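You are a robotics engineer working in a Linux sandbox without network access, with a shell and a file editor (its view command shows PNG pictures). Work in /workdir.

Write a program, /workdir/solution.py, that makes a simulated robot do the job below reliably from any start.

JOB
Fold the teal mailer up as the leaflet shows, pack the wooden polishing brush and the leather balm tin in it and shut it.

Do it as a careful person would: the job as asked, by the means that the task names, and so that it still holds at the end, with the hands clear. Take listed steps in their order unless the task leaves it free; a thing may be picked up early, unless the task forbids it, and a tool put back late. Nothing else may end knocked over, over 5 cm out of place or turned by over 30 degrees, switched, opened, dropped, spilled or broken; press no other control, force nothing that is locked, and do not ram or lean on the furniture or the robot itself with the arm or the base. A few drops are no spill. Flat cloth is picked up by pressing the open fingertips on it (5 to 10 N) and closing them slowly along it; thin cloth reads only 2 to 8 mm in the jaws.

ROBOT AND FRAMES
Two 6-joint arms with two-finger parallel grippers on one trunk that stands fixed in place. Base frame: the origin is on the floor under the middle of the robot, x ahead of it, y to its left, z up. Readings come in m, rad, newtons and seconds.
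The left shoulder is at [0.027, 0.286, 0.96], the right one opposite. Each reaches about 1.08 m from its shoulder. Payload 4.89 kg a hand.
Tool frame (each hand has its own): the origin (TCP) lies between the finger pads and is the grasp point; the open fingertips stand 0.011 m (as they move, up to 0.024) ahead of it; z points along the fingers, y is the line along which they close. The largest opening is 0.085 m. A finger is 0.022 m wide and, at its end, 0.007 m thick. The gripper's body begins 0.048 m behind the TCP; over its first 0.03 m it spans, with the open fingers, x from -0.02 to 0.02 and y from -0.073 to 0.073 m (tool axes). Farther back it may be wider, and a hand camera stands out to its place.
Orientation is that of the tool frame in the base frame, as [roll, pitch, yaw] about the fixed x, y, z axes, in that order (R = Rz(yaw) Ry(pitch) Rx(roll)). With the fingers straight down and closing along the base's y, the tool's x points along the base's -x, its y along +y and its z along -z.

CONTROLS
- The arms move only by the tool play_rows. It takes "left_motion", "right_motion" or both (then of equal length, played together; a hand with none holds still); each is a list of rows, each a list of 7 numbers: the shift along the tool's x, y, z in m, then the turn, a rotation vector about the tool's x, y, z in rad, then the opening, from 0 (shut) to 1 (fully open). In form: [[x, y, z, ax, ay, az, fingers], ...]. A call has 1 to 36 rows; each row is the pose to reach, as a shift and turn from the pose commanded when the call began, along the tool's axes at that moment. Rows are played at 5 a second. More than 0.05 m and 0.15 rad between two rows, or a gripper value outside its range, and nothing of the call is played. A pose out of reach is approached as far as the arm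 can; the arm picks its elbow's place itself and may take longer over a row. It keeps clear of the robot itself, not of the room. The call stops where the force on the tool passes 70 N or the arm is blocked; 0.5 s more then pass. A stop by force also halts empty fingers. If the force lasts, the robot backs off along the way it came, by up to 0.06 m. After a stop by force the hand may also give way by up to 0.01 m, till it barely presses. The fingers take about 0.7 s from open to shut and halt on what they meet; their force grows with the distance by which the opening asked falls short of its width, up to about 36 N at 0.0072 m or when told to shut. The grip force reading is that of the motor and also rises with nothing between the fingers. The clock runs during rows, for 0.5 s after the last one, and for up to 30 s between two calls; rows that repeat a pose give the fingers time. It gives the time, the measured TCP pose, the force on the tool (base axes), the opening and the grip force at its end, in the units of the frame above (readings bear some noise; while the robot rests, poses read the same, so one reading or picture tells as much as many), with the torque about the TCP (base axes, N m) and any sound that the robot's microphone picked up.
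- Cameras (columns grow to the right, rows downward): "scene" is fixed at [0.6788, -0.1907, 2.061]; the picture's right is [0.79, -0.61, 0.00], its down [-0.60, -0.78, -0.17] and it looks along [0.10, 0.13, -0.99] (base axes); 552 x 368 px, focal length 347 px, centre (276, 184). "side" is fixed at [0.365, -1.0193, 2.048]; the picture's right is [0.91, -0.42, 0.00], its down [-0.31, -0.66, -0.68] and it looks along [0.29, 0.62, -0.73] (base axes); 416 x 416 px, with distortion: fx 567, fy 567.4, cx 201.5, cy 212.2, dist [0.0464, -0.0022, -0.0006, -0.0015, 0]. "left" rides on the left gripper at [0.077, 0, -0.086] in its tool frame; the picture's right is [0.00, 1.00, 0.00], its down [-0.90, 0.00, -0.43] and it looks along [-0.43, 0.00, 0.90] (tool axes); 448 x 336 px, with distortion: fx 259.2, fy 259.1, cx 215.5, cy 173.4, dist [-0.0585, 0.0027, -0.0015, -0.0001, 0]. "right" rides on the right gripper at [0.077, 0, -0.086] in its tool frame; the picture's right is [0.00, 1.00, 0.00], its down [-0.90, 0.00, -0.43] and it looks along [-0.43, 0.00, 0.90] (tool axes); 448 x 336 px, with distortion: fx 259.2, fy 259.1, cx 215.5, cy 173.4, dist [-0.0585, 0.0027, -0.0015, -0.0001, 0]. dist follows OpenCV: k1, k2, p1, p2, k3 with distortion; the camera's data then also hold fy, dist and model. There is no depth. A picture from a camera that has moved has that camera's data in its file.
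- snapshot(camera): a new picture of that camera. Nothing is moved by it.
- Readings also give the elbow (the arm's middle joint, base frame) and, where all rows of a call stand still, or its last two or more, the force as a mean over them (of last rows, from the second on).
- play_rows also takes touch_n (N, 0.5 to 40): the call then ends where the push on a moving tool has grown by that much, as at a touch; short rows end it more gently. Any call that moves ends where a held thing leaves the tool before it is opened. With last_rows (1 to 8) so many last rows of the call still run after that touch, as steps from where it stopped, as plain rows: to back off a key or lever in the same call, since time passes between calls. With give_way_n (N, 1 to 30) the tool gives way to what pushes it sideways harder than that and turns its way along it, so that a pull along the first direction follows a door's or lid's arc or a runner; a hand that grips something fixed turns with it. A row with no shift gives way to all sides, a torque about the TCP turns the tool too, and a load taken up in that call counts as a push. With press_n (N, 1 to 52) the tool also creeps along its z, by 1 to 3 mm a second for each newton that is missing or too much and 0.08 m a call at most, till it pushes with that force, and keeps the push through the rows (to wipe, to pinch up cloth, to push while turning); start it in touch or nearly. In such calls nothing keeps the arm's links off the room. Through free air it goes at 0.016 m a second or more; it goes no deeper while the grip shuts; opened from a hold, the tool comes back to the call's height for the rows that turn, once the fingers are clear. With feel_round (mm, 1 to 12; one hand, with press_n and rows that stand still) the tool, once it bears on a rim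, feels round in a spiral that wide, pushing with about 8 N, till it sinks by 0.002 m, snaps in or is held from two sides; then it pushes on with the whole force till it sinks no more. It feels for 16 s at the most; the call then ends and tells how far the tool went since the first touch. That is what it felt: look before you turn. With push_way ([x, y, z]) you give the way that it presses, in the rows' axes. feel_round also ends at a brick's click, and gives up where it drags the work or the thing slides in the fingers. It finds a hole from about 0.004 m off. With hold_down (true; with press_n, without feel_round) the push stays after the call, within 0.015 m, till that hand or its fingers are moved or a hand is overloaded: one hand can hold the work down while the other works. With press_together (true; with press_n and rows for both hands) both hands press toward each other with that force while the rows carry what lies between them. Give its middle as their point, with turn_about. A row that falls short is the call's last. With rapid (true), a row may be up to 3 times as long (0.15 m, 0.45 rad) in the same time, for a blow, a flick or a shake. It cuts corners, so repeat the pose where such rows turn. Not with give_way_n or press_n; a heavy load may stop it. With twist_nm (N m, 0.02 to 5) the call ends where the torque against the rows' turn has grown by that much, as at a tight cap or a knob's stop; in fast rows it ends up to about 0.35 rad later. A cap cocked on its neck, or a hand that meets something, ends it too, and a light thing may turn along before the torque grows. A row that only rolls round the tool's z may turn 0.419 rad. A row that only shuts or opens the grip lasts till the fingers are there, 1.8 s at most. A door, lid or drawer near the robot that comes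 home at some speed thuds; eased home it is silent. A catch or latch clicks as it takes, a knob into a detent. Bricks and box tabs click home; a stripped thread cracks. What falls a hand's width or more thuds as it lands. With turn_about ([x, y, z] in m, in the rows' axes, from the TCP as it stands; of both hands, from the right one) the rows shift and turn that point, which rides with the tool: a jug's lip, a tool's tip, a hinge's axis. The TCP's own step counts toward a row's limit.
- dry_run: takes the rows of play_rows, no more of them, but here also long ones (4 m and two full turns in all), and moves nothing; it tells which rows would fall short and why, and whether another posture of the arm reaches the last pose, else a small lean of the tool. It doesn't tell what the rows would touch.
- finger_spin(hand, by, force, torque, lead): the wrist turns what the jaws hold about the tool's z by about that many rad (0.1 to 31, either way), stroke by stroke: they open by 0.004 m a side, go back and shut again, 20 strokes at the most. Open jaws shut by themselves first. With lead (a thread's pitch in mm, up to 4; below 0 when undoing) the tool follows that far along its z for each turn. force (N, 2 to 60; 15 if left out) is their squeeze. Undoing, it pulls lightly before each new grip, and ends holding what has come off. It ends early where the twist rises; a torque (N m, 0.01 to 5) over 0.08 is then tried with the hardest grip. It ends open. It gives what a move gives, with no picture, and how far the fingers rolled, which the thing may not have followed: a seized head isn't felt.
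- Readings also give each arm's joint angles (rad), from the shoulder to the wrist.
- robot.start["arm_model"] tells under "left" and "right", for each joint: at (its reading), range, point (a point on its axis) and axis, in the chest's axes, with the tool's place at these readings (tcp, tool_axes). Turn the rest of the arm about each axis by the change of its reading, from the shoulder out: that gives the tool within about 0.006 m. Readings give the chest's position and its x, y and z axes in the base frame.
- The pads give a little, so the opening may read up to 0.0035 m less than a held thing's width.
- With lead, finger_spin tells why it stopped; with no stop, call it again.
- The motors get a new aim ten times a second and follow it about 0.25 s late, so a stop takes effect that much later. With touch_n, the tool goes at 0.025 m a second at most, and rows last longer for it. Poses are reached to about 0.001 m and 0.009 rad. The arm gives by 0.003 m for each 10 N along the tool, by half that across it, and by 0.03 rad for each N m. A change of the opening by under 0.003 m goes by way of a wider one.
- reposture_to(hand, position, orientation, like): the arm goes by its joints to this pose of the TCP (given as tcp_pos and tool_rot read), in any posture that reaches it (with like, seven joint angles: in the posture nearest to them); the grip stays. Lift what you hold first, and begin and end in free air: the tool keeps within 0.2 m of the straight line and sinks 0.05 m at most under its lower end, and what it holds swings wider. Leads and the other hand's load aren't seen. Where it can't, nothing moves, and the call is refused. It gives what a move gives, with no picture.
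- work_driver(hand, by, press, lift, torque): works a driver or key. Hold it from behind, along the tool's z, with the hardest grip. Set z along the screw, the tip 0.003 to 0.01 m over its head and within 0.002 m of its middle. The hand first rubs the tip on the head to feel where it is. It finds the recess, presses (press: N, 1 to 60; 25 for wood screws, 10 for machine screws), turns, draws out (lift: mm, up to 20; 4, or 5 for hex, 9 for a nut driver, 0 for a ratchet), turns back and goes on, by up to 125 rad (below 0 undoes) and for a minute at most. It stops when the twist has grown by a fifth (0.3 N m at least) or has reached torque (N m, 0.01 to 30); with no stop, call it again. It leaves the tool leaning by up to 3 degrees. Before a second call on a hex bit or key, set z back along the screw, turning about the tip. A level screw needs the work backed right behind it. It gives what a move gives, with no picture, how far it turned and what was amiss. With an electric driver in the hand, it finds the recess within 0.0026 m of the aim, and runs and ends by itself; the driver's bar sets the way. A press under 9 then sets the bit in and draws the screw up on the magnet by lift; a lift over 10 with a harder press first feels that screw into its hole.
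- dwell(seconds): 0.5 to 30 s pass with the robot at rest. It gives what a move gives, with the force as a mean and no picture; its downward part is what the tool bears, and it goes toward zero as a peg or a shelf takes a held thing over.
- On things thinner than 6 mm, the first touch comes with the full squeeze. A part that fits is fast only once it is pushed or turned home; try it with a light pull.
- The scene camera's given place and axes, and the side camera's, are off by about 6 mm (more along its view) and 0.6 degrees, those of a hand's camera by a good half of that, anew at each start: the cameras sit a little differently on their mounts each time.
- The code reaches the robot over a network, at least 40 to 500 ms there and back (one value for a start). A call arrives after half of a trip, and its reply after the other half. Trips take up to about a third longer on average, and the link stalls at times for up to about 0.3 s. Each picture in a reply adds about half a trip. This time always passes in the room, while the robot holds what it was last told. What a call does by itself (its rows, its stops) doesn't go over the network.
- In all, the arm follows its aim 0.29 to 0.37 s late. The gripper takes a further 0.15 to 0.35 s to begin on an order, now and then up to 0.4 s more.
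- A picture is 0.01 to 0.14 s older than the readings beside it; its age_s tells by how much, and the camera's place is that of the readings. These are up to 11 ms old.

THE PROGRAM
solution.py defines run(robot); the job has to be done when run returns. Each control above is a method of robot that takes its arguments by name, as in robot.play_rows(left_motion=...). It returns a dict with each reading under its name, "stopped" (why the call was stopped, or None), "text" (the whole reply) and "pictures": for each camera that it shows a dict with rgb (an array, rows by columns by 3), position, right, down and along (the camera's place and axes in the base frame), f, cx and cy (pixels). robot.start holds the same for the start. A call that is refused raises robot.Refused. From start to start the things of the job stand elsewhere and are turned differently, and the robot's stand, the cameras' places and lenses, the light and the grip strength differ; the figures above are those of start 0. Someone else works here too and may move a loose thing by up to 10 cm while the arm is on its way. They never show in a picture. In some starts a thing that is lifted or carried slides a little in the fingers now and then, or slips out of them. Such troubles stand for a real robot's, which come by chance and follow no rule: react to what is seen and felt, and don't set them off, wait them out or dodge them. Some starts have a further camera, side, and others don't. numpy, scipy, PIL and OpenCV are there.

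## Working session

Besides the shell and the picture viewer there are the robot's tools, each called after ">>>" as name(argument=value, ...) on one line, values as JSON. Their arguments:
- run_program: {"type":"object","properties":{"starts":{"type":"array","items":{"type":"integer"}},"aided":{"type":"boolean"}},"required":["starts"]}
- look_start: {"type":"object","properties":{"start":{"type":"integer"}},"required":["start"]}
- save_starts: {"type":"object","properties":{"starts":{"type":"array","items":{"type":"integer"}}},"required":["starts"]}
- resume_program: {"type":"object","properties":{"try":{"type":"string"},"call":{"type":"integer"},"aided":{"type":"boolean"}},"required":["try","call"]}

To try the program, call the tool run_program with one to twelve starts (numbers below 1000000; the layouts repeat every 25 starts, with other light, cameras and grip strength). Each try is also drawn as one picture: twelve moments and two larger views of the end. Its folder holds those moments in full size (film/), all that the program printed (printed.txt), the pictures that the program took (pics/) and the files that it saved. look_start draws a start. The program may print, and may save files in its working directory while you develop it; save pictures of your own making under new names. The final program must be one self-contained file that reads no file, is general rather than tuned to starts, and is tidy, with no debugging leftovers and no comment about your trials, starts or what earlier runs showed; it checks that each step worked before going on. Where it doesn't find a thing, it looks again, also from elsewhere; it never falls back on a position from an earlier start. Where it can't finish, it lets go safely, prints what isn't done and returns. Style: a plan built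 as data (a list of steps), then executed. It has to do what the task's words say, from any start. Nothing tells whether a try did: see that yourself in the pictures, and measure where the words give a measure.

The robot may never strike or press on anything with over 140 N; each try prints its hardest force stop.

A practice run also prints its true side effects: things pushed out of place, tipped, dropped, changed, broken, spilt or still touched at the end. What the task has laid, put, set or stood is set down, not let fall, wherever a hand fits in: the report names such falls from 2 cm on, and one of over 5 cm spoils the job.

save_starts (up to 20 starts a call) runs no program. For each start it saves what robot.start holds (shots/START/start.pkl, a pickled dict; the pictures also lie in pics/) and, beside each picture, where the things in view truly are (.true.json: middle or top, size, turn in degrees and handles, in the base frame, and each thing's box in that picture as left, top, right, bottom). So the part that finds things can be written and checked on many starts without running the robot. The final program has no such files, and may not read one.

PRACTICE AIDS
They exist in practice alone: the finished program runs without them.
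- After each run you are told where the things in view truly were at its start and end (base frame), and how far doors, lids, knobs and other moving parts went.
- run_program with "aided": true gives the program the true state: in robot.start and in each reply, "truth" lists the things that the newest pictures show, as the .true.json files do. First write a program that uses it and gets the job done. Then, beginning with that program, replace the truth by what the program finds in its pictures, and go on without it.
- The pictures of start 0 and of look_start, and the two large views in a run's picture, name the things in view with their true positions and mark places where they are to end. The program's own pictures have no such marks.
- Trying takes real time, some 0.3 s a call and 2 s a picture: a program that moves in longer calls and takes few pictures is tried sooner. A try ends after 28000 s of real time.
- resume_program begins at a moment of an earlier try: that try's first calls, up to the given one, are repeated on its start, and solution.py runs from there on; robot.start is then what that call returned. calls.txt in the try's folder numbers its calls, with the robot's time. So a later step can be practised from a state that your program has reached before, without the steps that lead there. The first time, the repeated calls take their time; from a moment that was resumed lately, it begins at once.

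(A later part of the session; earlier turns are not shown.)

```bash
cd /workdir && ls && cat probe.py && wc -l src/* && cat src/a_motion.py
```

```text
__pycache__
dev.py
devu.py
e1.py
e2.py
e3.py
e4.py
e5.py
e6.py
e_drag.py
ex1.py
exp1.py
final.py
final_040.py
final_042.py
inj.py
inj2.py
kin.py
lib0.py
mk.sh
mkfinal.py
mku.sh
pics
probe.py
rep.py
rr.py
runs
shots
solution.py
src
src_old1
src_old2
src_old3
src_old4
src_old5
start0
t0.py
t1.py
t10.py
t11.py
t12.py
t13.py
t14.py
t15.py
t16.py
t17.py
t17x.py
t18.py
t19.py
t2.py
t20.py
t21.py
t22.py
t23.py
t24.py
t25.py
t26.py
t27.py
t28.py
t29.py
t2b.py
t3.py
t30.py
t31.py
t32.py
t33.py
t34.py
t35.py
t36.py
t37.py
t38.py
t39.py
t4.py
t40.py
t41.py
t5.py
t6.py
t7.py
t8.py
t9.py
tools.py
tr.py
v
vt.py
wt.py
import numpy as np
def run(robot):
    s=robot.start
    print('\n'.join(l[:150] for l in s['text'].split('\n') if l.startswith(('left_tcp','left_tool','left_cont','left_joint','right_tcp','right_cont','left_w','right_w')) or not l.startswith(('left','right','chest','t:'))))
    for c in ('scene','side','left','right'):
        try: robot.snapshot(camera=c)
        except robot.Refused: pass
  189 src/a_motion.py
  434 src/b_sight.py
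  240 src/c_fold.py
  110 src/d_lid.py
  141 src/e_pack.py
  173 src/f_job.py
   79 src/g_plan.py
 1366 total
import re
from typing import Callable, NamedTuple

import cv2
import numpy as np
from scipy.spatial.transform import Rotation

HANDS = ("left", "right")
SIDE = {"left": 1, "right": -1}
OTHER = {"left": "right", "right": "left"}
JAWS = 85.0          # widest opening, mm
PAD = 11.0           # half a finger's width, mm
FINGER = 6.5         # a finger's thickness at its end, mm
STIFFNESS = 2.2      # how hard a fingertip pushes for each mm that it is held back, N


class Failed(Exception):
    """A step could not be done."""


def cos(deg):
    return np.cos(np.radians(deg))


def sin(deg):
    return np.sin(np.radians(deg))


def ramp(x, x0, x1):
    """0 before x0, 1 after x1, linear in between."""
    return float(np.clip((x - x0) / (x1 - x0), 0, 1))


def tip_reach(gap):
    """How far the fingertips stand ahead of the TCP at this opening (mm)."""
    return np.sqrt(57.5 ** 2 - (gap / 2 - 5.7) ** 2) - 33.1


def attitude(camera, lean=(0, 0)):
    """Fingers down, the hand camera toward the bearing `camera`, the wrist then leant by `lean` (degrees along u, v)."""
    down = np.array([[cos(camera), sin(camera), 0], [sin(camera), -cos(camera), 0], [0, 0, -1]])
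    return Rotation.from_rotvec(np.radians([-lean[1], lean[0], 0])).as_matrix() @ down


class Frame:
    """A frame on the counter top, in mm: u ahead, v to the left, w up."""

    def __init__(self, x, y, z, yaw):
        self.origin = np.array([x, y, z], float)
        self.yaw = float(yaw)
        self.R = Rotation.from_euler("z", yaw, degrees=True).as_matrix()

    def world(self, points):
        return self.origin + np.asarray(points, float) @ self.R.T / 1000

    def local(self, points):
        return (np.asarray(points, float) - self.origin) @ self.R * 1000

    def toward(self, other, share):
        return Frame(*(self.origin + (other.origin - self.origin) * share), self.yaw + (other.yaw - self.yaw) * share)

    def steps(self, other):
        return int(np.linalg.norm(other.origin - self.origin) / 0.012 + abs(other.yaw - self.yaw) / 4) + 1

    def pose(self, place, camera, lean=(0, 0), gap=0.0, point=(0, 0), side=1, roll=0.0):
        """Hand pose that puts `point` of the fingertips' plane (tool x, y) at `place`; side -1 mirrors it in v."""
        rolled = Rotation.from_euler("x", -side * roll, degrees=True).as_matrix()
        R = self.R @ rolled @ attitude(side * camera, (lean[0], side * lean[1]))
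        offset = np.array([point[0], side * point[1], tip_reach(gap)]) / 1000
        return self.world([place[0], side * place[1], place[2]]) - R @ offset, R, gap


def blend(a, b, share):
    """The pose that lies this share of the way from a to b, with b's opening."""
    turn = Rotation.from_matrix(a[1].T @ b[1]).as_rotvec()
    return a[0] + (b[0] - a[0]) * share, a[1] @ Rotation.from_rotvec(turn * share).as_matrix(), b[2]


def between(a, b, step=45.0):
    """Poses from a (left out) to b, at most `step` mm and one row's turn apart."""
    turn = Rotation.from_matrix(a[1].T @ b[1]).as_rotvec()
    most = 0.41 if np.hypot(turn[0], turn[1]) + np.linalg.norm(b[0] - a[0]) < 1e-6 else 0.145
    n = int(np.ceil(max(np.linalg.norm(b[0] - a[0]) * 1000 / step, np.linalg.norm(turn) / most, 1)))
    return [blend(a, b, k / n) for k in range(1, n + 1)]


def lifted(pose, mm):
    return pose[0] + [0, 0, mm / 1000], pose[1], pose[2]


def shut(pose):
    return pose[0], pose[1], 0.0


class Hands:
    """Keeps the commanded poses and turns lists of poses into rows."""

    def __init__(self, robot):
        self.robot = robot
        self.reply = robot.start
        self.aim = {h: (*self.measured(h), min(JAWS, self.width(h))) for h in HANDS}
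        self.trail = []         # both hands' poses, row by row, since they last stood clear
        self.bearing = {}       # how hard a hand that holds the work down is to press
        self.carrying = False
        self.clicks = 0

    def measured(self, hand):
        return (np.array(self.reply[hand + "_tcp_pos"]),
                Rotation.from_euler("xyz", self.reply[hand + "_tool_rot"]).as_matrix())

    def width(self, hand):
        return self.reply[hand + "_width"] * 1000

    def force(self, hand):
        return np.array(self.reply.get(hand + "_mean force", self.reply[hand + "_contact_force"]))

    def move(self, left=None, right=None, step=45.0, may_stop=False, **options):
        """Takes each hand through its list of poses, both at once. True if a touch ended the move, as allowed."""
        paths = {}
        for hand, poses in zip(HANDS, (left, right)):
            if poses:
                stations = [self.aim[hand]] + list(poses)
                paths[hand] = [p for a, b in zip(stations, stations[1:]) for p in between(a, b, step)]
                self.bearing.pop(hand, None)
        rows = [{hand: path[min(k, len(path) - 1)] for hand, path in paths.items()}
                for k in range(max(map(len, paths.values())))]
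        for first in range(0, len(rows), 36):
            done = first + self.play(rows[first:first + 36], options)
            stopped = self.reply["stopped"]
            if stopped and "left the tool" in stopped and not self.carrying:
                for hand, newtons in list(self.bearing.items()):
                    self.bear(hand, newtons)
                rest = {hand: [row[hand] for row in rows[done:]] for hand in paths}
                return self.move(**rest, step=step, may_stop=may_stop, **options)
            if stopped and "left the tool" not in stopped and (may_stop or "touch_n" in options):
                return True
            if stopped:
                raise Failed(stopped.split(";")[0])
        return False

    def play(self, rows, options):
        """Plays one call. Returns how many of its rows were completed."""
        motions = {}
        for hand in rows[0]:
            p0, R0, _ = self.aim[hand]
            motions[hand + "_motion"] = [
                [*map(float, R0.T @ (p - p0)), *map(float, Rotation.from_matrix(R0.T @ R).as_rotvec()), gap / JAWS]
                for p, R, gap in (row[hand] for row in rows)]
        self.reply = self.robot.play_rows(**motions, **options)
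        self.clicks += self.reply["text"].count("click")
        stopped = self.reply["stopped"]
        if stopped or "out of reach" in self.reply["text"]: dprint('   STOP', (stopped or ' '.join(l for l in self.reply["text"].split('\n') if 'reach' in l))[:200], self.force('left').round(), self.force('right').round())
        number = re.search(r"row (\d+)", stopped or "")
        done = int(number.group(1)) - 1 if number else 0 if stopped else len(rows)
        self.trail += [{**self.aim, **row} for row in rows[:done]]
        for hand in HANDS if stopped else rows[0]:
            goal = rows[min(done, len(rows) - 1)].get(hand, self.aim[hand])
            p, R = self.measured(hand)
            free = np.linalg.norm(self.force(hand)) < 2.5
            astray = np.linalg.norm(p - goal[0]) > 0.004
            if stopped or "press_n" in options:
                self.aim[hand] = p - (0 if free else self.force(hand) / STIFFNESS / 1000), R, goal[2]
            else:
                self.aim[hand] = blend(goal, (p, R, goal[2]), free * (1.0 if astray else 0.4))
        return done

    def one(self, hand, poses, **options):
        return self.move(**{hand: poses}, **options)

    def wait(self, seconds):
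        self.reply = self.robot.dwell(seconds=seconds)

    def bear(self, hand, newtons):
        """Shifts the aim of a hand that rests on something till it presses straight down with this force."""
        for _ in range(3):
            excess = self.force(hand) - [0, 0, newtons]
            if np.linalg.norm(excess) < 0.15 * newtons + 1:
                break
            p, R, gap = self.aim[hand]
            shift = np.clip(excess / STIFFNESS * [0.7, 0.7, 1], -8, 8) / 1000
            self.one(hand, [(p + shift, R, gap)] * 3)
        self.bearing[hand] = newtons

    def retrace(self):
        """Backs both hands out along the way they came."""
        way, self.carrying = self.trail[::-1], False
        for first in range(0, len(way), 12):
            self.move(**{hand: [poses[hand] for poses in way[first:first + 12]] for hand in HANDS}, may_stop=True)
        self.trail = []
```

```bash
cd /workdir && cat src/c_fold.py
```

```text
WALL_REST = 75.0     # where an overfolded wall springs back to, degrees
SETTING = 7.0        # how long a crease is held overfolded so that it takes its set, s


def swing(angle, radius, behind=0.0):
    """A point `radius` from a crease and `behind` a panel that is folded by `angle`: (outward, up)."""
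    return radius * cos(angle) + behind * sin(angle), radius * sin(angle) - behind * cos(angle)


def hold(job, hand, approach, place, camera, lean, gap=0.0, high=110, newtons=32):
    """Presses the mailer down with the fingertips, while the other hand goes through `approach`. Returns the way out."""
    def at(above):
        pose = job.box.pose((place[0], place[1], place[2] + above), camera, lean, gap, side=SIDE[hand])
        return lifted(pose, PAD * abs(pose[1][2, 0]) + FINGER * abs(pose[1][2, 1]))
    job.hands.move(**{hand: [at(high), at(10), at(3), at(-3), at(-0.28 * newtons)], OTHER[hand]: approach})
    job.hands.bear(hand, newtons)
    return [at(0), at(high)]


def square_up(job, depth):
    """Cages the sheet between two fingertips in opposite inner corners and slides it to its station."""
    box, hands, goal = job.box, job.hands, job.station(depth)
    rear = "left" if goal.yaw > box.yaw else "right"

    def at(frame, hand, du, dv, w):
        way = 1 if hand == rear else -1
        return frame.pose((way * (66 + du), 161 + dv, w), 180, (-10 * (way > 0), 0), 0, (way * PAD, -FINGER), SIDE[hand])

    def both(stations, **options):
        hands.move(**{h: [at(f, h, *place) for f, *place in stations] for h in HANDS}, **options)
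    both([(box, 9, 9, 70)])
    if not job.glance():
        return
    both([(box, 9, 9, 8)])
    both([(box, 9, 9, -2), (box, 9, 0, -2), (box, 0, 0, -2)], step=5)
    job.log('caged')
    count = box.steps(goal)
    both([(box.toward(goal, min(1, k / count)), 0, 0, -2) for k in range(1, count + 2)])
    job.box = goal
    job.log('slid')
    both([(job.box, 4, 4, 0), (job.box, 5, 5, 15), (job.box, 5, 5, 80)])


def raise_back_wall(job):
    """Tips the sheet over the counter's edge to get a finger under the lid, then swings lid and wall over."""
    box, hands = job.box, job.hands
    grip = dict(camera=180, lean=(-60, 0))

    def tipper(w):
        return box.pose((-108, 0, w), gap=60, point=(PAD, 0), **grip)

    def peg(angle, radius, v, lean=60, turn=0, behind=12):
        out, up = swing(angle, radius, behind)
        return box.pose((HALF_DEPTH + out, v, up), -90 - turn, (lean * sin(turn), lean * cos(turn)))
    hands.move(left=[peg(0, 135, 175, behind=-70), peg(0, 135, 175, behind=-12)], right=[tipper(60), tipper(12)])
    hands.move(right=[tipper(-8)], step=7)
    job.log('tipped')
    hands.move(left=[peg(0, 135, 130, behind=-12)], step=20)
    job.log('in')
    hands.move(right=[tipper(15)], step=7)
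    leave = hold(job, "right", None, (-31, 0, CARD), gap=60, high=15, **grip)
    job.log('held')
    stroke = [peg(*p) for p in ((18, 125, 122, 64, 3), (32, 118, 113, 68, 8), (45, 115, 103, 68, 13), (58, 115, 93, 64, 18),
                                (72, 115, 84, 57, 23), (90, 118, 78, 48, 30), (108, 118, 74, 40, 38), (124, 112, 72, 33, 45))]
    hands.one("left", stroke[:4])
    job.log('58')
    hands.one("left", stroke[4:] + [peg(a, 105, 72, 25, 45, 9) for a in (135, 143)])
    job.log('138')
    hands.wait(SETTING)
    job.log('set')
    hands.one("left", stroke[:3:-1] + [peg(66, 115, 130, 55, 15), peg(66, 115, 210, 50, 5)])
    job.log('rel')
    hands.move(right=leave)


def raise_front_wall(job):
    """Hooks a finger under the overhanging front wall and swings it over."""
    box, hands = job.box, job.hands

    def at(out, up):
        return box.pose((-HALF_DEPTH - out, 28, up), 180, (-45, 0), 0, (-PAD, 0), side=-1)
    leave = hold(job, "left", [at(100, 60), at(90, -25)], (12, 45, CARD), 180, (0, 20))
    job.log('held')
    hands.one("right", [at(45, -25)] + [at(*swing(a, 46, behind)) for a, behind in ((0, 18), (20, 10), (40, 3))]
              + [at(*swing(a, 46, 1.5)) for a in (60, 80, 100, 115, 128, 136, 140)])
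    job.log('136')
    hands.wait(SETTING)
    job.log('set')
    hands.one("right", [at(*swing(a, 46, 1.5)) for a in (120, 95, 70)] + [at(50, 50), at(50, 110)])
    job.log('rel')
    hands.one("left", leave)


def draw_forward(job, hand, depth):
    """Pulls the mailer by the foot of its front wall with two fingertips, which also sets it square."""
    goal = job.station(depth, job.box)

    def at(frame, u, w):
        return frame.pose((u, 0, w), 180, (0, 0), 70, (PAD, 0))
    foot = CARD / 2 - HALF_DEPTH - 1
    job.hands.one(hand, [at(job.box, foot + 16, 110), at(job.box, foot + 16, 20)])
    job.hands.one(hand, [at(job.box, foot + 16, 7), at(job.box, foot, 7), at(goal, foot, 7)], step=8)
    job.box = goal
    job.hands.one(hand, [at(goal, foot + 16, 9), at(goal, foot + 16, 110)])


def flap_path(job, side, crease, root, way, tilt, height, reach, last, lean):
    """Fingertip poses that swing a side flap of an upright panel round to `last` degrees and back.

    The panel rises from `root` (u, w) at `tilt` degrees; `way` is 1 at the back of the box, -1 at its front."""
    def at(angle, radius, rise=0.0):
        early = ramp(angle, 110, 15)
        out, inward = swing(angle, radius, 1.5 + 11 * abs(cos(angle)) + 6.5 * sin(angle))
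        u, w = swing(tilt, height, -inward)
        return job.box.pose((way * (root[0] + u), crease + out, root[1] + w + rise), 180,
                            (way * 12 * early - 20 * (1 - early) * (way > 0), lean + 14 * early), side=side)
    stroke = [at(a, reach) for a in (-18, 15, 45, 75, 100, 125, last - 10, last, last)]
    back = [at(a, reach) for a in (last - 30, last - 60)] + [at(70, reach + 6), at(60, reach + 30, 20)]
    return [at(-12, reach + 45, 70), at(-12, reach + 45)], stroke + back


def fold_ears(job, hand):
    leave = hold(job, OTHER[hand], [job.box.pose((-100, 200, 130), 180, (-15, 30), side=SIDE[hand])], (0, 36, CARD), 90, (0, 15))
    for way, wall in ((-1, "front wall"), (1, "back wall")):
        tilt = max(WALL_REST, job.state[wall] - 4)
        entry, stroke = flap_path(job, SIDE[hand], EAR_CREASE, (HALF_DEPTH, CARD / 2), way, tilt, 18, 47, 158, 31)
        job.hands.one(hand, entry + stroke[:9])
        job.log('ear')
        job.hands.one(hand, stroke[9:] + [lifted(stroke[-1], 60)])
        job.log('rel')
    job.hands.one(OTHER[hand], leave)


def hold_by_ears(job, hand, approach):
    """Presses two ears down and toward each other, which stands the front and back walls upright."""
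    def at(tilt, depth=0.0):
        out, up = swing(tilt, 57, -39)
        return job.box.pose((0, EAR_CREASE + 6, CARD / 2 + up - depth), 90, (0, 0),
                            min(JAWS, 2 * (HALF_DEPTH + out) - FINGER), side=SIDE[hand])
    job.hands.move(**{hand: [at(71, -50), at(71, -8)], OTHER[hand]: approach})
    job.hands.one(hand, [at(71, -2), at(71, 2)] + [at(t, 3) for t in (73, 76, 79, 82, 85, 88, 91, 91, 91)])
    job.log('on ears')
    job.hands.bear(hand, 10)
    return [at(91), at(80, -4), at(71, -8), at(71, -60)]


class SideWall:
    """Finger paths for one side wall, given by how far out from its foot the inner or outer finger stands."""

    def __init__(self, job, hand):
        self.job, self.hand, self.side = job, hand, SIDE[hand]

    def hook(self, angle, u=-47, gap=0):
        out, up = swing(angle, 100, 1.5)
        return self.job.box.pose((u, HALF_WIDTH + out, up - 12), 180, (-45, 0), gap, (-PAD, -gap / 2 - FINGER), self.side)

    def over(self, u, out, up, lean=-5, gap=52):
        return self.job.box.pose((u, HALF_WIDTH + out, up), 180, (lean, 0), gap, (0, -gap / 2 - FINGER), self.side)

    def astride(self, gap, out, w, u=34, lean=-38, roll=0.0):
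        return self.job.box.pose((u, HALF_WIDTH + out, w), 180, (lean, 0), gap, (0, gap / 2), self.side, roll)

    def way_up(self):
        """The approach and the stroke that stand the wall up and lay its inner half over the ears, from how it is now."""
        outer, top, inner = (self.job.state[f"{self.hand} {name}"] for name in ("outer wall", "wall top", "inner wall"))
        flatten = [self.over(-12, -34, 90, -6), self.over(-8, -44, 80), self.over(-8, -49, HEIGHT + 7)]
        if outer + top + inner < 74:
            first = -5 if outer < 38 else 20
            return ([lifted(self.hook(first + 5, -85), 70), self.hook(first, -85)],
                    [self.hook(a) for a in (-5, 8, 20, 32, 44) if a >= first]
                    + [self.hook(56, -45, 20), self.hook(68, -42, 40), self.hook(80, -39, 52)]
                    + [self.over(-35, 3, 94, -36), self.over(-25, -8, 98, -24), self.over(-18, -20, 97, -14)] + flatten)
        if top < 36:
            return ([self.over(-8, 60, 170), self.over(-8, 55, 92)],
                    [self.over(-8, 25, 93), self.over(-8, 0, 95), self.over(-8, -20, 95)] + flatten)
        return ([self.astride(70, 70, 130, 0, -8, 38), self.astride(70, 62, 46, 0, -8, 38)],
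                [self.astride(gap, out, w, 0, -8, roll) for gap, out, w, roll in (
                    (70, 35, 45, 38), (68, 18, 46, 34), (62, 6, 48, 26), (56, 3, 52, 15), (52, 3, 58, 5))])


def splayed(job, hand):
    """Whether an ear stands so far out that it would block the side wall."""
    dprint('   ears', [round(gauge(job.state, job.sights, f"{hand} {ear}")) for ear in ("front ear", "back ear")])
    return any(gauge(job.state, job.sights, f"{hand} {ear}") < least for ear, least in (("front ear", 74), ("back ear", 76)))


def crease_side(job, hand):
    """Hooks a finger under the overhanging side wall, swings it up and creases its inner half over."""
    wall, hands = SideWall(job, hand), job.hands
    approach, stroke = wall.way_up()
    leave = hold(job, OTHER[hand], approach, (6, 40, CARD), 90, (0, 15))
    job.log('held')
    hands.one(hand, stroke)
    job.log('flat')
    hands.wait(3)
    hands.one(hand, [wall.over(-8, -34, 90), wall.over(-8, -8, 98), wall.over(-8, 25, 95), wall.over(-8, 55, 92)])
    hands.one(OTHER[hand], leave)


def lock_side(job, hand):
    """Rolls the side wall's inner half down over the ears, pinches it flat and presses its tabs home with the palm."""
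    wall, hands, holder = SideWall(job, hand), job.hands, OTHER[hand]
    if job.state[hand + " outer wall"] < 25 and splayed(job, hand):
        fold_ears(job, hand)
        job.look()
    approach, stroke = wall.way_up()
    if job.state[holder + " outer wall"] > 75:
        leave = hold(job, holder, approach, (6, 40, CARD), 90, (0, 15))
    else:
        leave = hold_by_ears(job, holder, approach)
    job.log('held')
    hands.one(hand, stroke)
    job.log('flat')
    hands.clicks = 0
    if hands.one(hand, [wall.astride(52, 9, 56, 4, -14), wall.astride(52, 9, 45, 18, -26), wall.astride(52, 6, 35)], touch_n=15):
        raise Failed("the inner wall caught on the way down")
    job.log('down')
    pinch = ((48, 28), (44, 22), (38, 20), (32, 21), (27, 23), (23, 25), (19, 27), (15, 29))
    hands.one(hand, [wall.astride(gap, 2, w) for gap, w in pinch] + [shut(wall.astride(15, 2, 29))] * 2)
    job.log('pinch')
    for _ in range(5):
        if hands.width(hand) < 13:
            break
        rocking = ((-30, -6), (-43, -6), (-30, 5), (-38, 0))
        hands.one(hand, [shut(wall.astride(16, 2, 29, lean=lean, roll=roll)) for lean, roll in rocking])
        job.log('rocked')
    p, R, _ = wall.astride(10, 1.5, 10)
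    for newtons in (42, 50, 56) if hands.width(hand) < 17 else ():
        hands.one(hand, [(p, R, 15), (p, R, 15), (p, R, 0)], may_stop=True)
        job.log('shut')
        hard = hands.aim[hand][0] - [0, 0, (newtons - hands.force(hand)[2]) / STIFFNESS / 1000]
        hands.one(hand, [(hard, R, gap) for gap in (0, 0, 0, 7, 11, 15, 22)], may_stop=True)
        job.log('pressed')
        if hands.clicks:
            break
    hands.one(hand, [lifted((p, R, 22), 12), lifted((p, R, 36), 25), lifted((p, R, 36), 80)])
    job.log('rel')
    hands.one(holder, leave)
```

```bash
cd /workdir && cat src/f_job.py src/g_plan.py
```

```text
TABLE_HEIGHT = 760.0    # where the search for the counter's height begins, mm
WORK_SIDE = -35.0       # the mailer is folded this far to the left of the robot's middle, mm
OVERVIEW = ((-110, 120, 280), 140, (-23, 19))     # where the hands wait and watch: place, camera's bearing, lean
OVERHEAD = ((-45, 95, 250), 90, (0, 5))           # from here the whole floor shows
SIDELONG = ((0, 220, 120), 90, (0, 45))           # from here the lid shows edge on
SURVEY = (((0, 120, 230), 90, (0, 10)), ((-10, 140, 230), 220, (0, 0)), OVERVIEW)


class Job:
    """What the robot knows of the mailer, the counter and its cameras, and its ways of finding out."""

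    def __init__(self, robot):
        self.robot, self.hands = robot, Hands(robot)
        self.state = {**dict.fromkeys(["x", "y", "yaw", *MAILER.names], 0.0), "z": TABLE_HEIGHT}
        self.edge = None
        self.sights = []        # the hands' latest pictures of the mailer
        self.handled = set()    # the items that have been lifted, and so may have fallen

    @property
    def box(self):
        return Frame(*(self.state[key] / 1000 for key in "xyz"), self.state["yaw"])

    @box.setter
    def box(self, frame):
        self.state.update(x=frame.origin[0] * 1000, y=frame.origin[1] * 1000, yaw=frame.yaw)

    def station(self, depth, beside=None):
        """The place square to the counter's edge and this far behind it."""
        return Frame(*self.edge.world((depth, self.edge.local(beside.origin)[1] if beside else WORK_SIDE, 0)), self.edge.yaw)

    def over_floor(self, point):
        u, v, _ = self.box.local(point)
        return abs(u) < HALF_DEPTH and abs(v) < HALF_WIDTH

    def within_reach(self, point):
        u, v, _ = self.edge.local(point)
        return 0 < u < 480 and abs(v) < 600

    def on_counter(self, point):
        return self.within_reach(point) and not self.over_floor(point)

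    def views(self, *names):
        return [View(name, self.robot.snapshot(camera=name)["pictures"][name], self.hands.width(name) if name in HANDS else None)
                for name in names]

    def stand(self, place, camera, lean):
        """Brings both open hands to mirrored posts above the mailer."""
        frame = Frame(*self.box.origin, 0)
        self.hands.move(**{hand: [frame.pose(place, camera, lean, JAWS, side=SIDE[hand])] for hand in HANDS})
        self.hands.trail = [dict(self.hands.aim)]

    def peer(self, post):
        """Takes pictures from this post, then stands back."""
        self.stand(*post)
        self.sights = self.views(*HANDS)
        if post != OVERVIEW:
            self.stand(*OVERVIEW)

    def look(self, result=None):
        """Stands back and sees how the mailer is now; `result` is what the last step should have changed."""
        for _ in range(3):
            self.peer(OVERVIEW)
            state = track(self.state, self.sights, result or {})
            self.log_look(state, result)
            if agreement(state, self.sights) > 0.6:
                self.state = state
                return
            self.state = search(self.state, self.views("scene"), self.state["yaw"] + np.arange(-60, 61, 15))
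            if not self.within_reach(self.box.origin):
                break
        raise Failed("the mailer does not show as it should")

    def glance(self):
        """Whether the mailer still lies where it was seen, judged from where the hands are."""
        views = self.views(*HANDS)
        seen = refine(self.state, views, {"x": 10, "y": 10, "yaw": 5})
        dprint('   glance', round(agreement(seen, views), 2), [round(seen[k] - self.state[k], 1) for k in ("x", "y", "yaw")])
        return agreement(seen, views) > 0.45 and all(abs(seen[key] - self.state[key]) < 3 for key in ("x", "y", "yaw"))

    def locate(self, item, views, heights, allowed):
        """The frame under the item, at one of these heights above the counter; None if it does not show."""
        looks = item.looks if item in self.handled else item.looks[:1]
        frames = (spot(*look, views, self.state, self.state["z"] + np.array(heights), allowed) for look in looks)
        return next(filter(None, frames), None)

    def packed(self, item):
        """Where the last look shows the item in the mailer, or None."""
        if item not in self.handled:
            return None
        return self.locate(item, self.sights, np.arange(CARD, HEIGHT + 5, 10), self.over_floor)

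    def find(self, item):
        """Looks for the item on the counter: from afar, then with its hand from several posts."""
        frame = spot(*item.looks[0], self.views("scene"), self.state, [self.state["z"]], self.on_counter)
        for u, v in ((40, 290), (130, 420), (-60, 220), (-60, 420)):
            if frame is None:
                post = Frame(*self.box.origin, 0).pose((u, v, 300), 180, (0, 0), JAWS, side=SIDE[item.hand])
                self.hands.one(item.hand, [post])
                frame = self.locate(item, self.views(item.hand), [0], self.on_counter)
        if frame is None:
            raise Failed(f"the {item.name} is nowhere to be seen")
        return frame


def spot_sheet(job):
    """Finds the flat mailer roughly, taking the arms out of the way if they hide it."""
    for aside in (None, 400, 560):
        if aside:
            stance = Frame(0.45, 0, 1.15, 0)
            job.hands.move(**{hand: [stance.pose((0, aside, 0), 180, (-20, 0), JAWS, side=SIDE[hand])] for hand in HANDS})
        for name in ("scene", *HANDS):
            views = job.views(name)
            state = search(job.state, views, range(-180, 180, 15), z=40)
            state = refine(state, views, {"x": 50, "y": 50, "z": 50, "yaw": 20})
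            found, due = evidence(state, views).sum(1)
            if found > max(120, 0.6 * due):
                return state
    raise Failed("the mailer is nowhere to be seen")


def feel_height(job):
    """The counter's height, from a light touch on the card (mm)."""
    hands = job.hands
    hands.one("left", [job.box.pose((0, 30, w), 180) for w in (40, 12)])
    for w in (-2, -6, -10):
        hands.one("left", [job.box.pose((0, 30, w), 180)], step=5)
        hands.wait(0.5)
        if hands.force("left")[2] > 6:
            height = hands.measured("left")[0][2] * 1000 - tip_reach(0) - CARD + 0.5
            hands.one("left", [job.box.pose((0, 60, 100), 180)])
            return height
    raise Failed("the fingers did not meet the mailer")


def survey(job):
    """Views the flat mailer from all sides. Its known shape tells how the cameras sit."""
    job.state = spot_sheet(job)
    views = []
    for post in SURVEY:
        job.stand(*post)
        views += job.views(*HANDS)
    state = climb(job.state, lambda trial: overlap(trial, views), {"x": 16, "y": 16, "z": 8, "yaw": 4})
    state = refine(state, views, {"x": 50, "y": 50, "z": 20, "yaw": 20})
    views += job.views("scene")
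    spread = {(name, k): (2.5 if k < 3 else 0.25) * (1 if name in HANDS else 2.5) for name in (*HANDS, "scene") for k in range(6)}
    spread.update(x=50, y=50, yaw=20)
    state = refine(state, views, {**spread, "z": 20}, (9, 9, 6, 4, 3, 2, 2))
    dprint('survey', {k: round(float(state[k]), 1) for k in ("x", "y", "z", "yaw")}, [round(float(agreement(state, [v])), 2) for v in views])
    if any(max(agreement(state, [view]) for view in views[k:k + 2]) < 0.7 for k in range(0, len(views) - 1, 2)):
        raise Failed("the views of the mailer do not agree")
    job.state = state
    job.state = refine({**state, "z": feel_height(job)}, views, spread, (3, 2, 2))
    job.edge = counter_edge(job.state, views)
    dprint('edge', job.edge.origin, job.edge.yaw)


def bring(job, depth, slack, turn):
    """Slides the mailer till it lies `depth` behind the counter's edge and square to it, within `slack` mm and `turn` degrees."""
    for _ in range(5):
        u, v, _ = job.edge.local(job.box.origin)
        askew = abs(job.box.yaw - job.edge.yaw)
        if abs(u - depth) < slack and askew < turn and (abs(v - WORK_SIDE) < 30 or job.state["back wall"] > 30):
            return
        if job.state["front wall"] < 30:
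            square_up(job, depth)
        elif u - depth > max(slack / 2, 5 * (askew - turn)):
            draw_forward(job, "right", depth)
        else:
            push_back(job, "right", max(depth, u + 5 * askew + 10))
        job.look()
    raise Failed("the mailer would not slide into place")


class Step(NamedTuple):
    what: str
    action: Callable
    arguments: tuple = ()
    station: tuple = ()     # where the mailer has to lie first: depth behind the edge, slack (mm), slack (degrees)
    result: dict = {}       # the crease angles that the step leaves
    slack: float = 16.0     # how many degrees these may fall short
    check: Callable = None  # a closer look, with the same arguments; it returns what is amiss


def ears(side, angle):
    return {f"{side} front ear": angle, f"{side} back ear": angle}


def side_wall(side, outer, top, inner):
    return {f"{side} outer wall": outer, f"{side} wall top": top, f"{side} inner wall": inner}


PLAN = [
    Step("find the mailer", survey),
    Step("raise the back wall", raise_back_wall, (), (66, 7, 4), {"back wall": 77}),
    Step("raise the front wall", raise_front_wall, (), (66, 25, 20), {"front wall": 79}),
    Step("fold the right ears in", fold_ears, ("right",), (66, 40, 22), ears("right", 80)),
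    Step("fold the left ears in", fold_ears, ("left",), (66, 40, 22), ears("left", 80)),
    Step("crease the left side wall", crease_side, ("left",), (32, 4, 2), side_wall("left", 52, 20, 13), 11),
    Step("lock the left side wall", lock_side, ("left",), (32, 30, 10),
         {"front wall": 89, "back wall": 86, **ears("left", 90), **side_wall("left", 90, 93, 87)}),
    Step("lock the right side wall", lock_side, ("right",), (32, 9, 4), {**ears("right", 90), **side_wall("right", 90, 93, 87)}),
    Step("fold the left wing in", fold_wing, ("left",), (78, 12, 6), {"left wing": 96}, 6),
    Step("fold the right wing in", fold_wing, ("right",), (78, 25, 12), {"right wing": 96}, 6),
    Step("crease the tuck flap", fold_tuck_flap, ("right",), (78, 25, 12), {"tuck flap": 44}, 10),
    Step("pack the polishing brush", pack, (BRUSH,), (78, 35, 15), check=check_packed),
    Step("pack the balm tin", pack, (TIN,), (78, 35, 15), check=check_packed),
    Step("shut the lid", shut_lid, ("right",), (78, 30, 15), {"back wall": 91, "lid": 91, "tuck flap": 88}, check=check_lid),
]
TRIES = 5


def shortfall(job, step):
    """What the last look shows to be missing from the step's result."""
    folds = [f"the {name} stands at {job.state[name]:.0f} degrees" for name, angle in step.result.items()
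             if job.state[name] < angle - step.slack]
    return folds or (step.check(job, *step.arguments) if step.check else [])


def perform(job, step):
    """Does the step and checks it, several times if need be. True if it is done."""
    for _ in range(TRIES):
        troubles = []
        try:
            if step.station:
                bring(job, *step.station)
            step.action(job, *step.arguments)
        except (Failed, job.robot.Refused) as trouble:
            troubles.append(str(trouble))
            job.hands.retrace()
        if job.edge:
            job.look(step.result)
            missing = shortfall(job, step)
            if not missing:
                return True
            troubles += missing
        print(f"Trying to {step.what}: {'; '.join(troubles)}.")
    return False


def run(robot):
    job, left_to_do = Job(robot), list(PLAN)
    try:
        while left_to_do and perform(job, left_to_do[0]):
            left_to_do.pop(0)
    except (Failed, robot.Refused) as trouble:
        print(f"Stopping: {trouble}.")
    if left_to_do:
        print("Not done: " + ", ".join(step.what for step in left_to_do) + ".")
    else:
        print("The mailer is folded, packed and shut.")
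```

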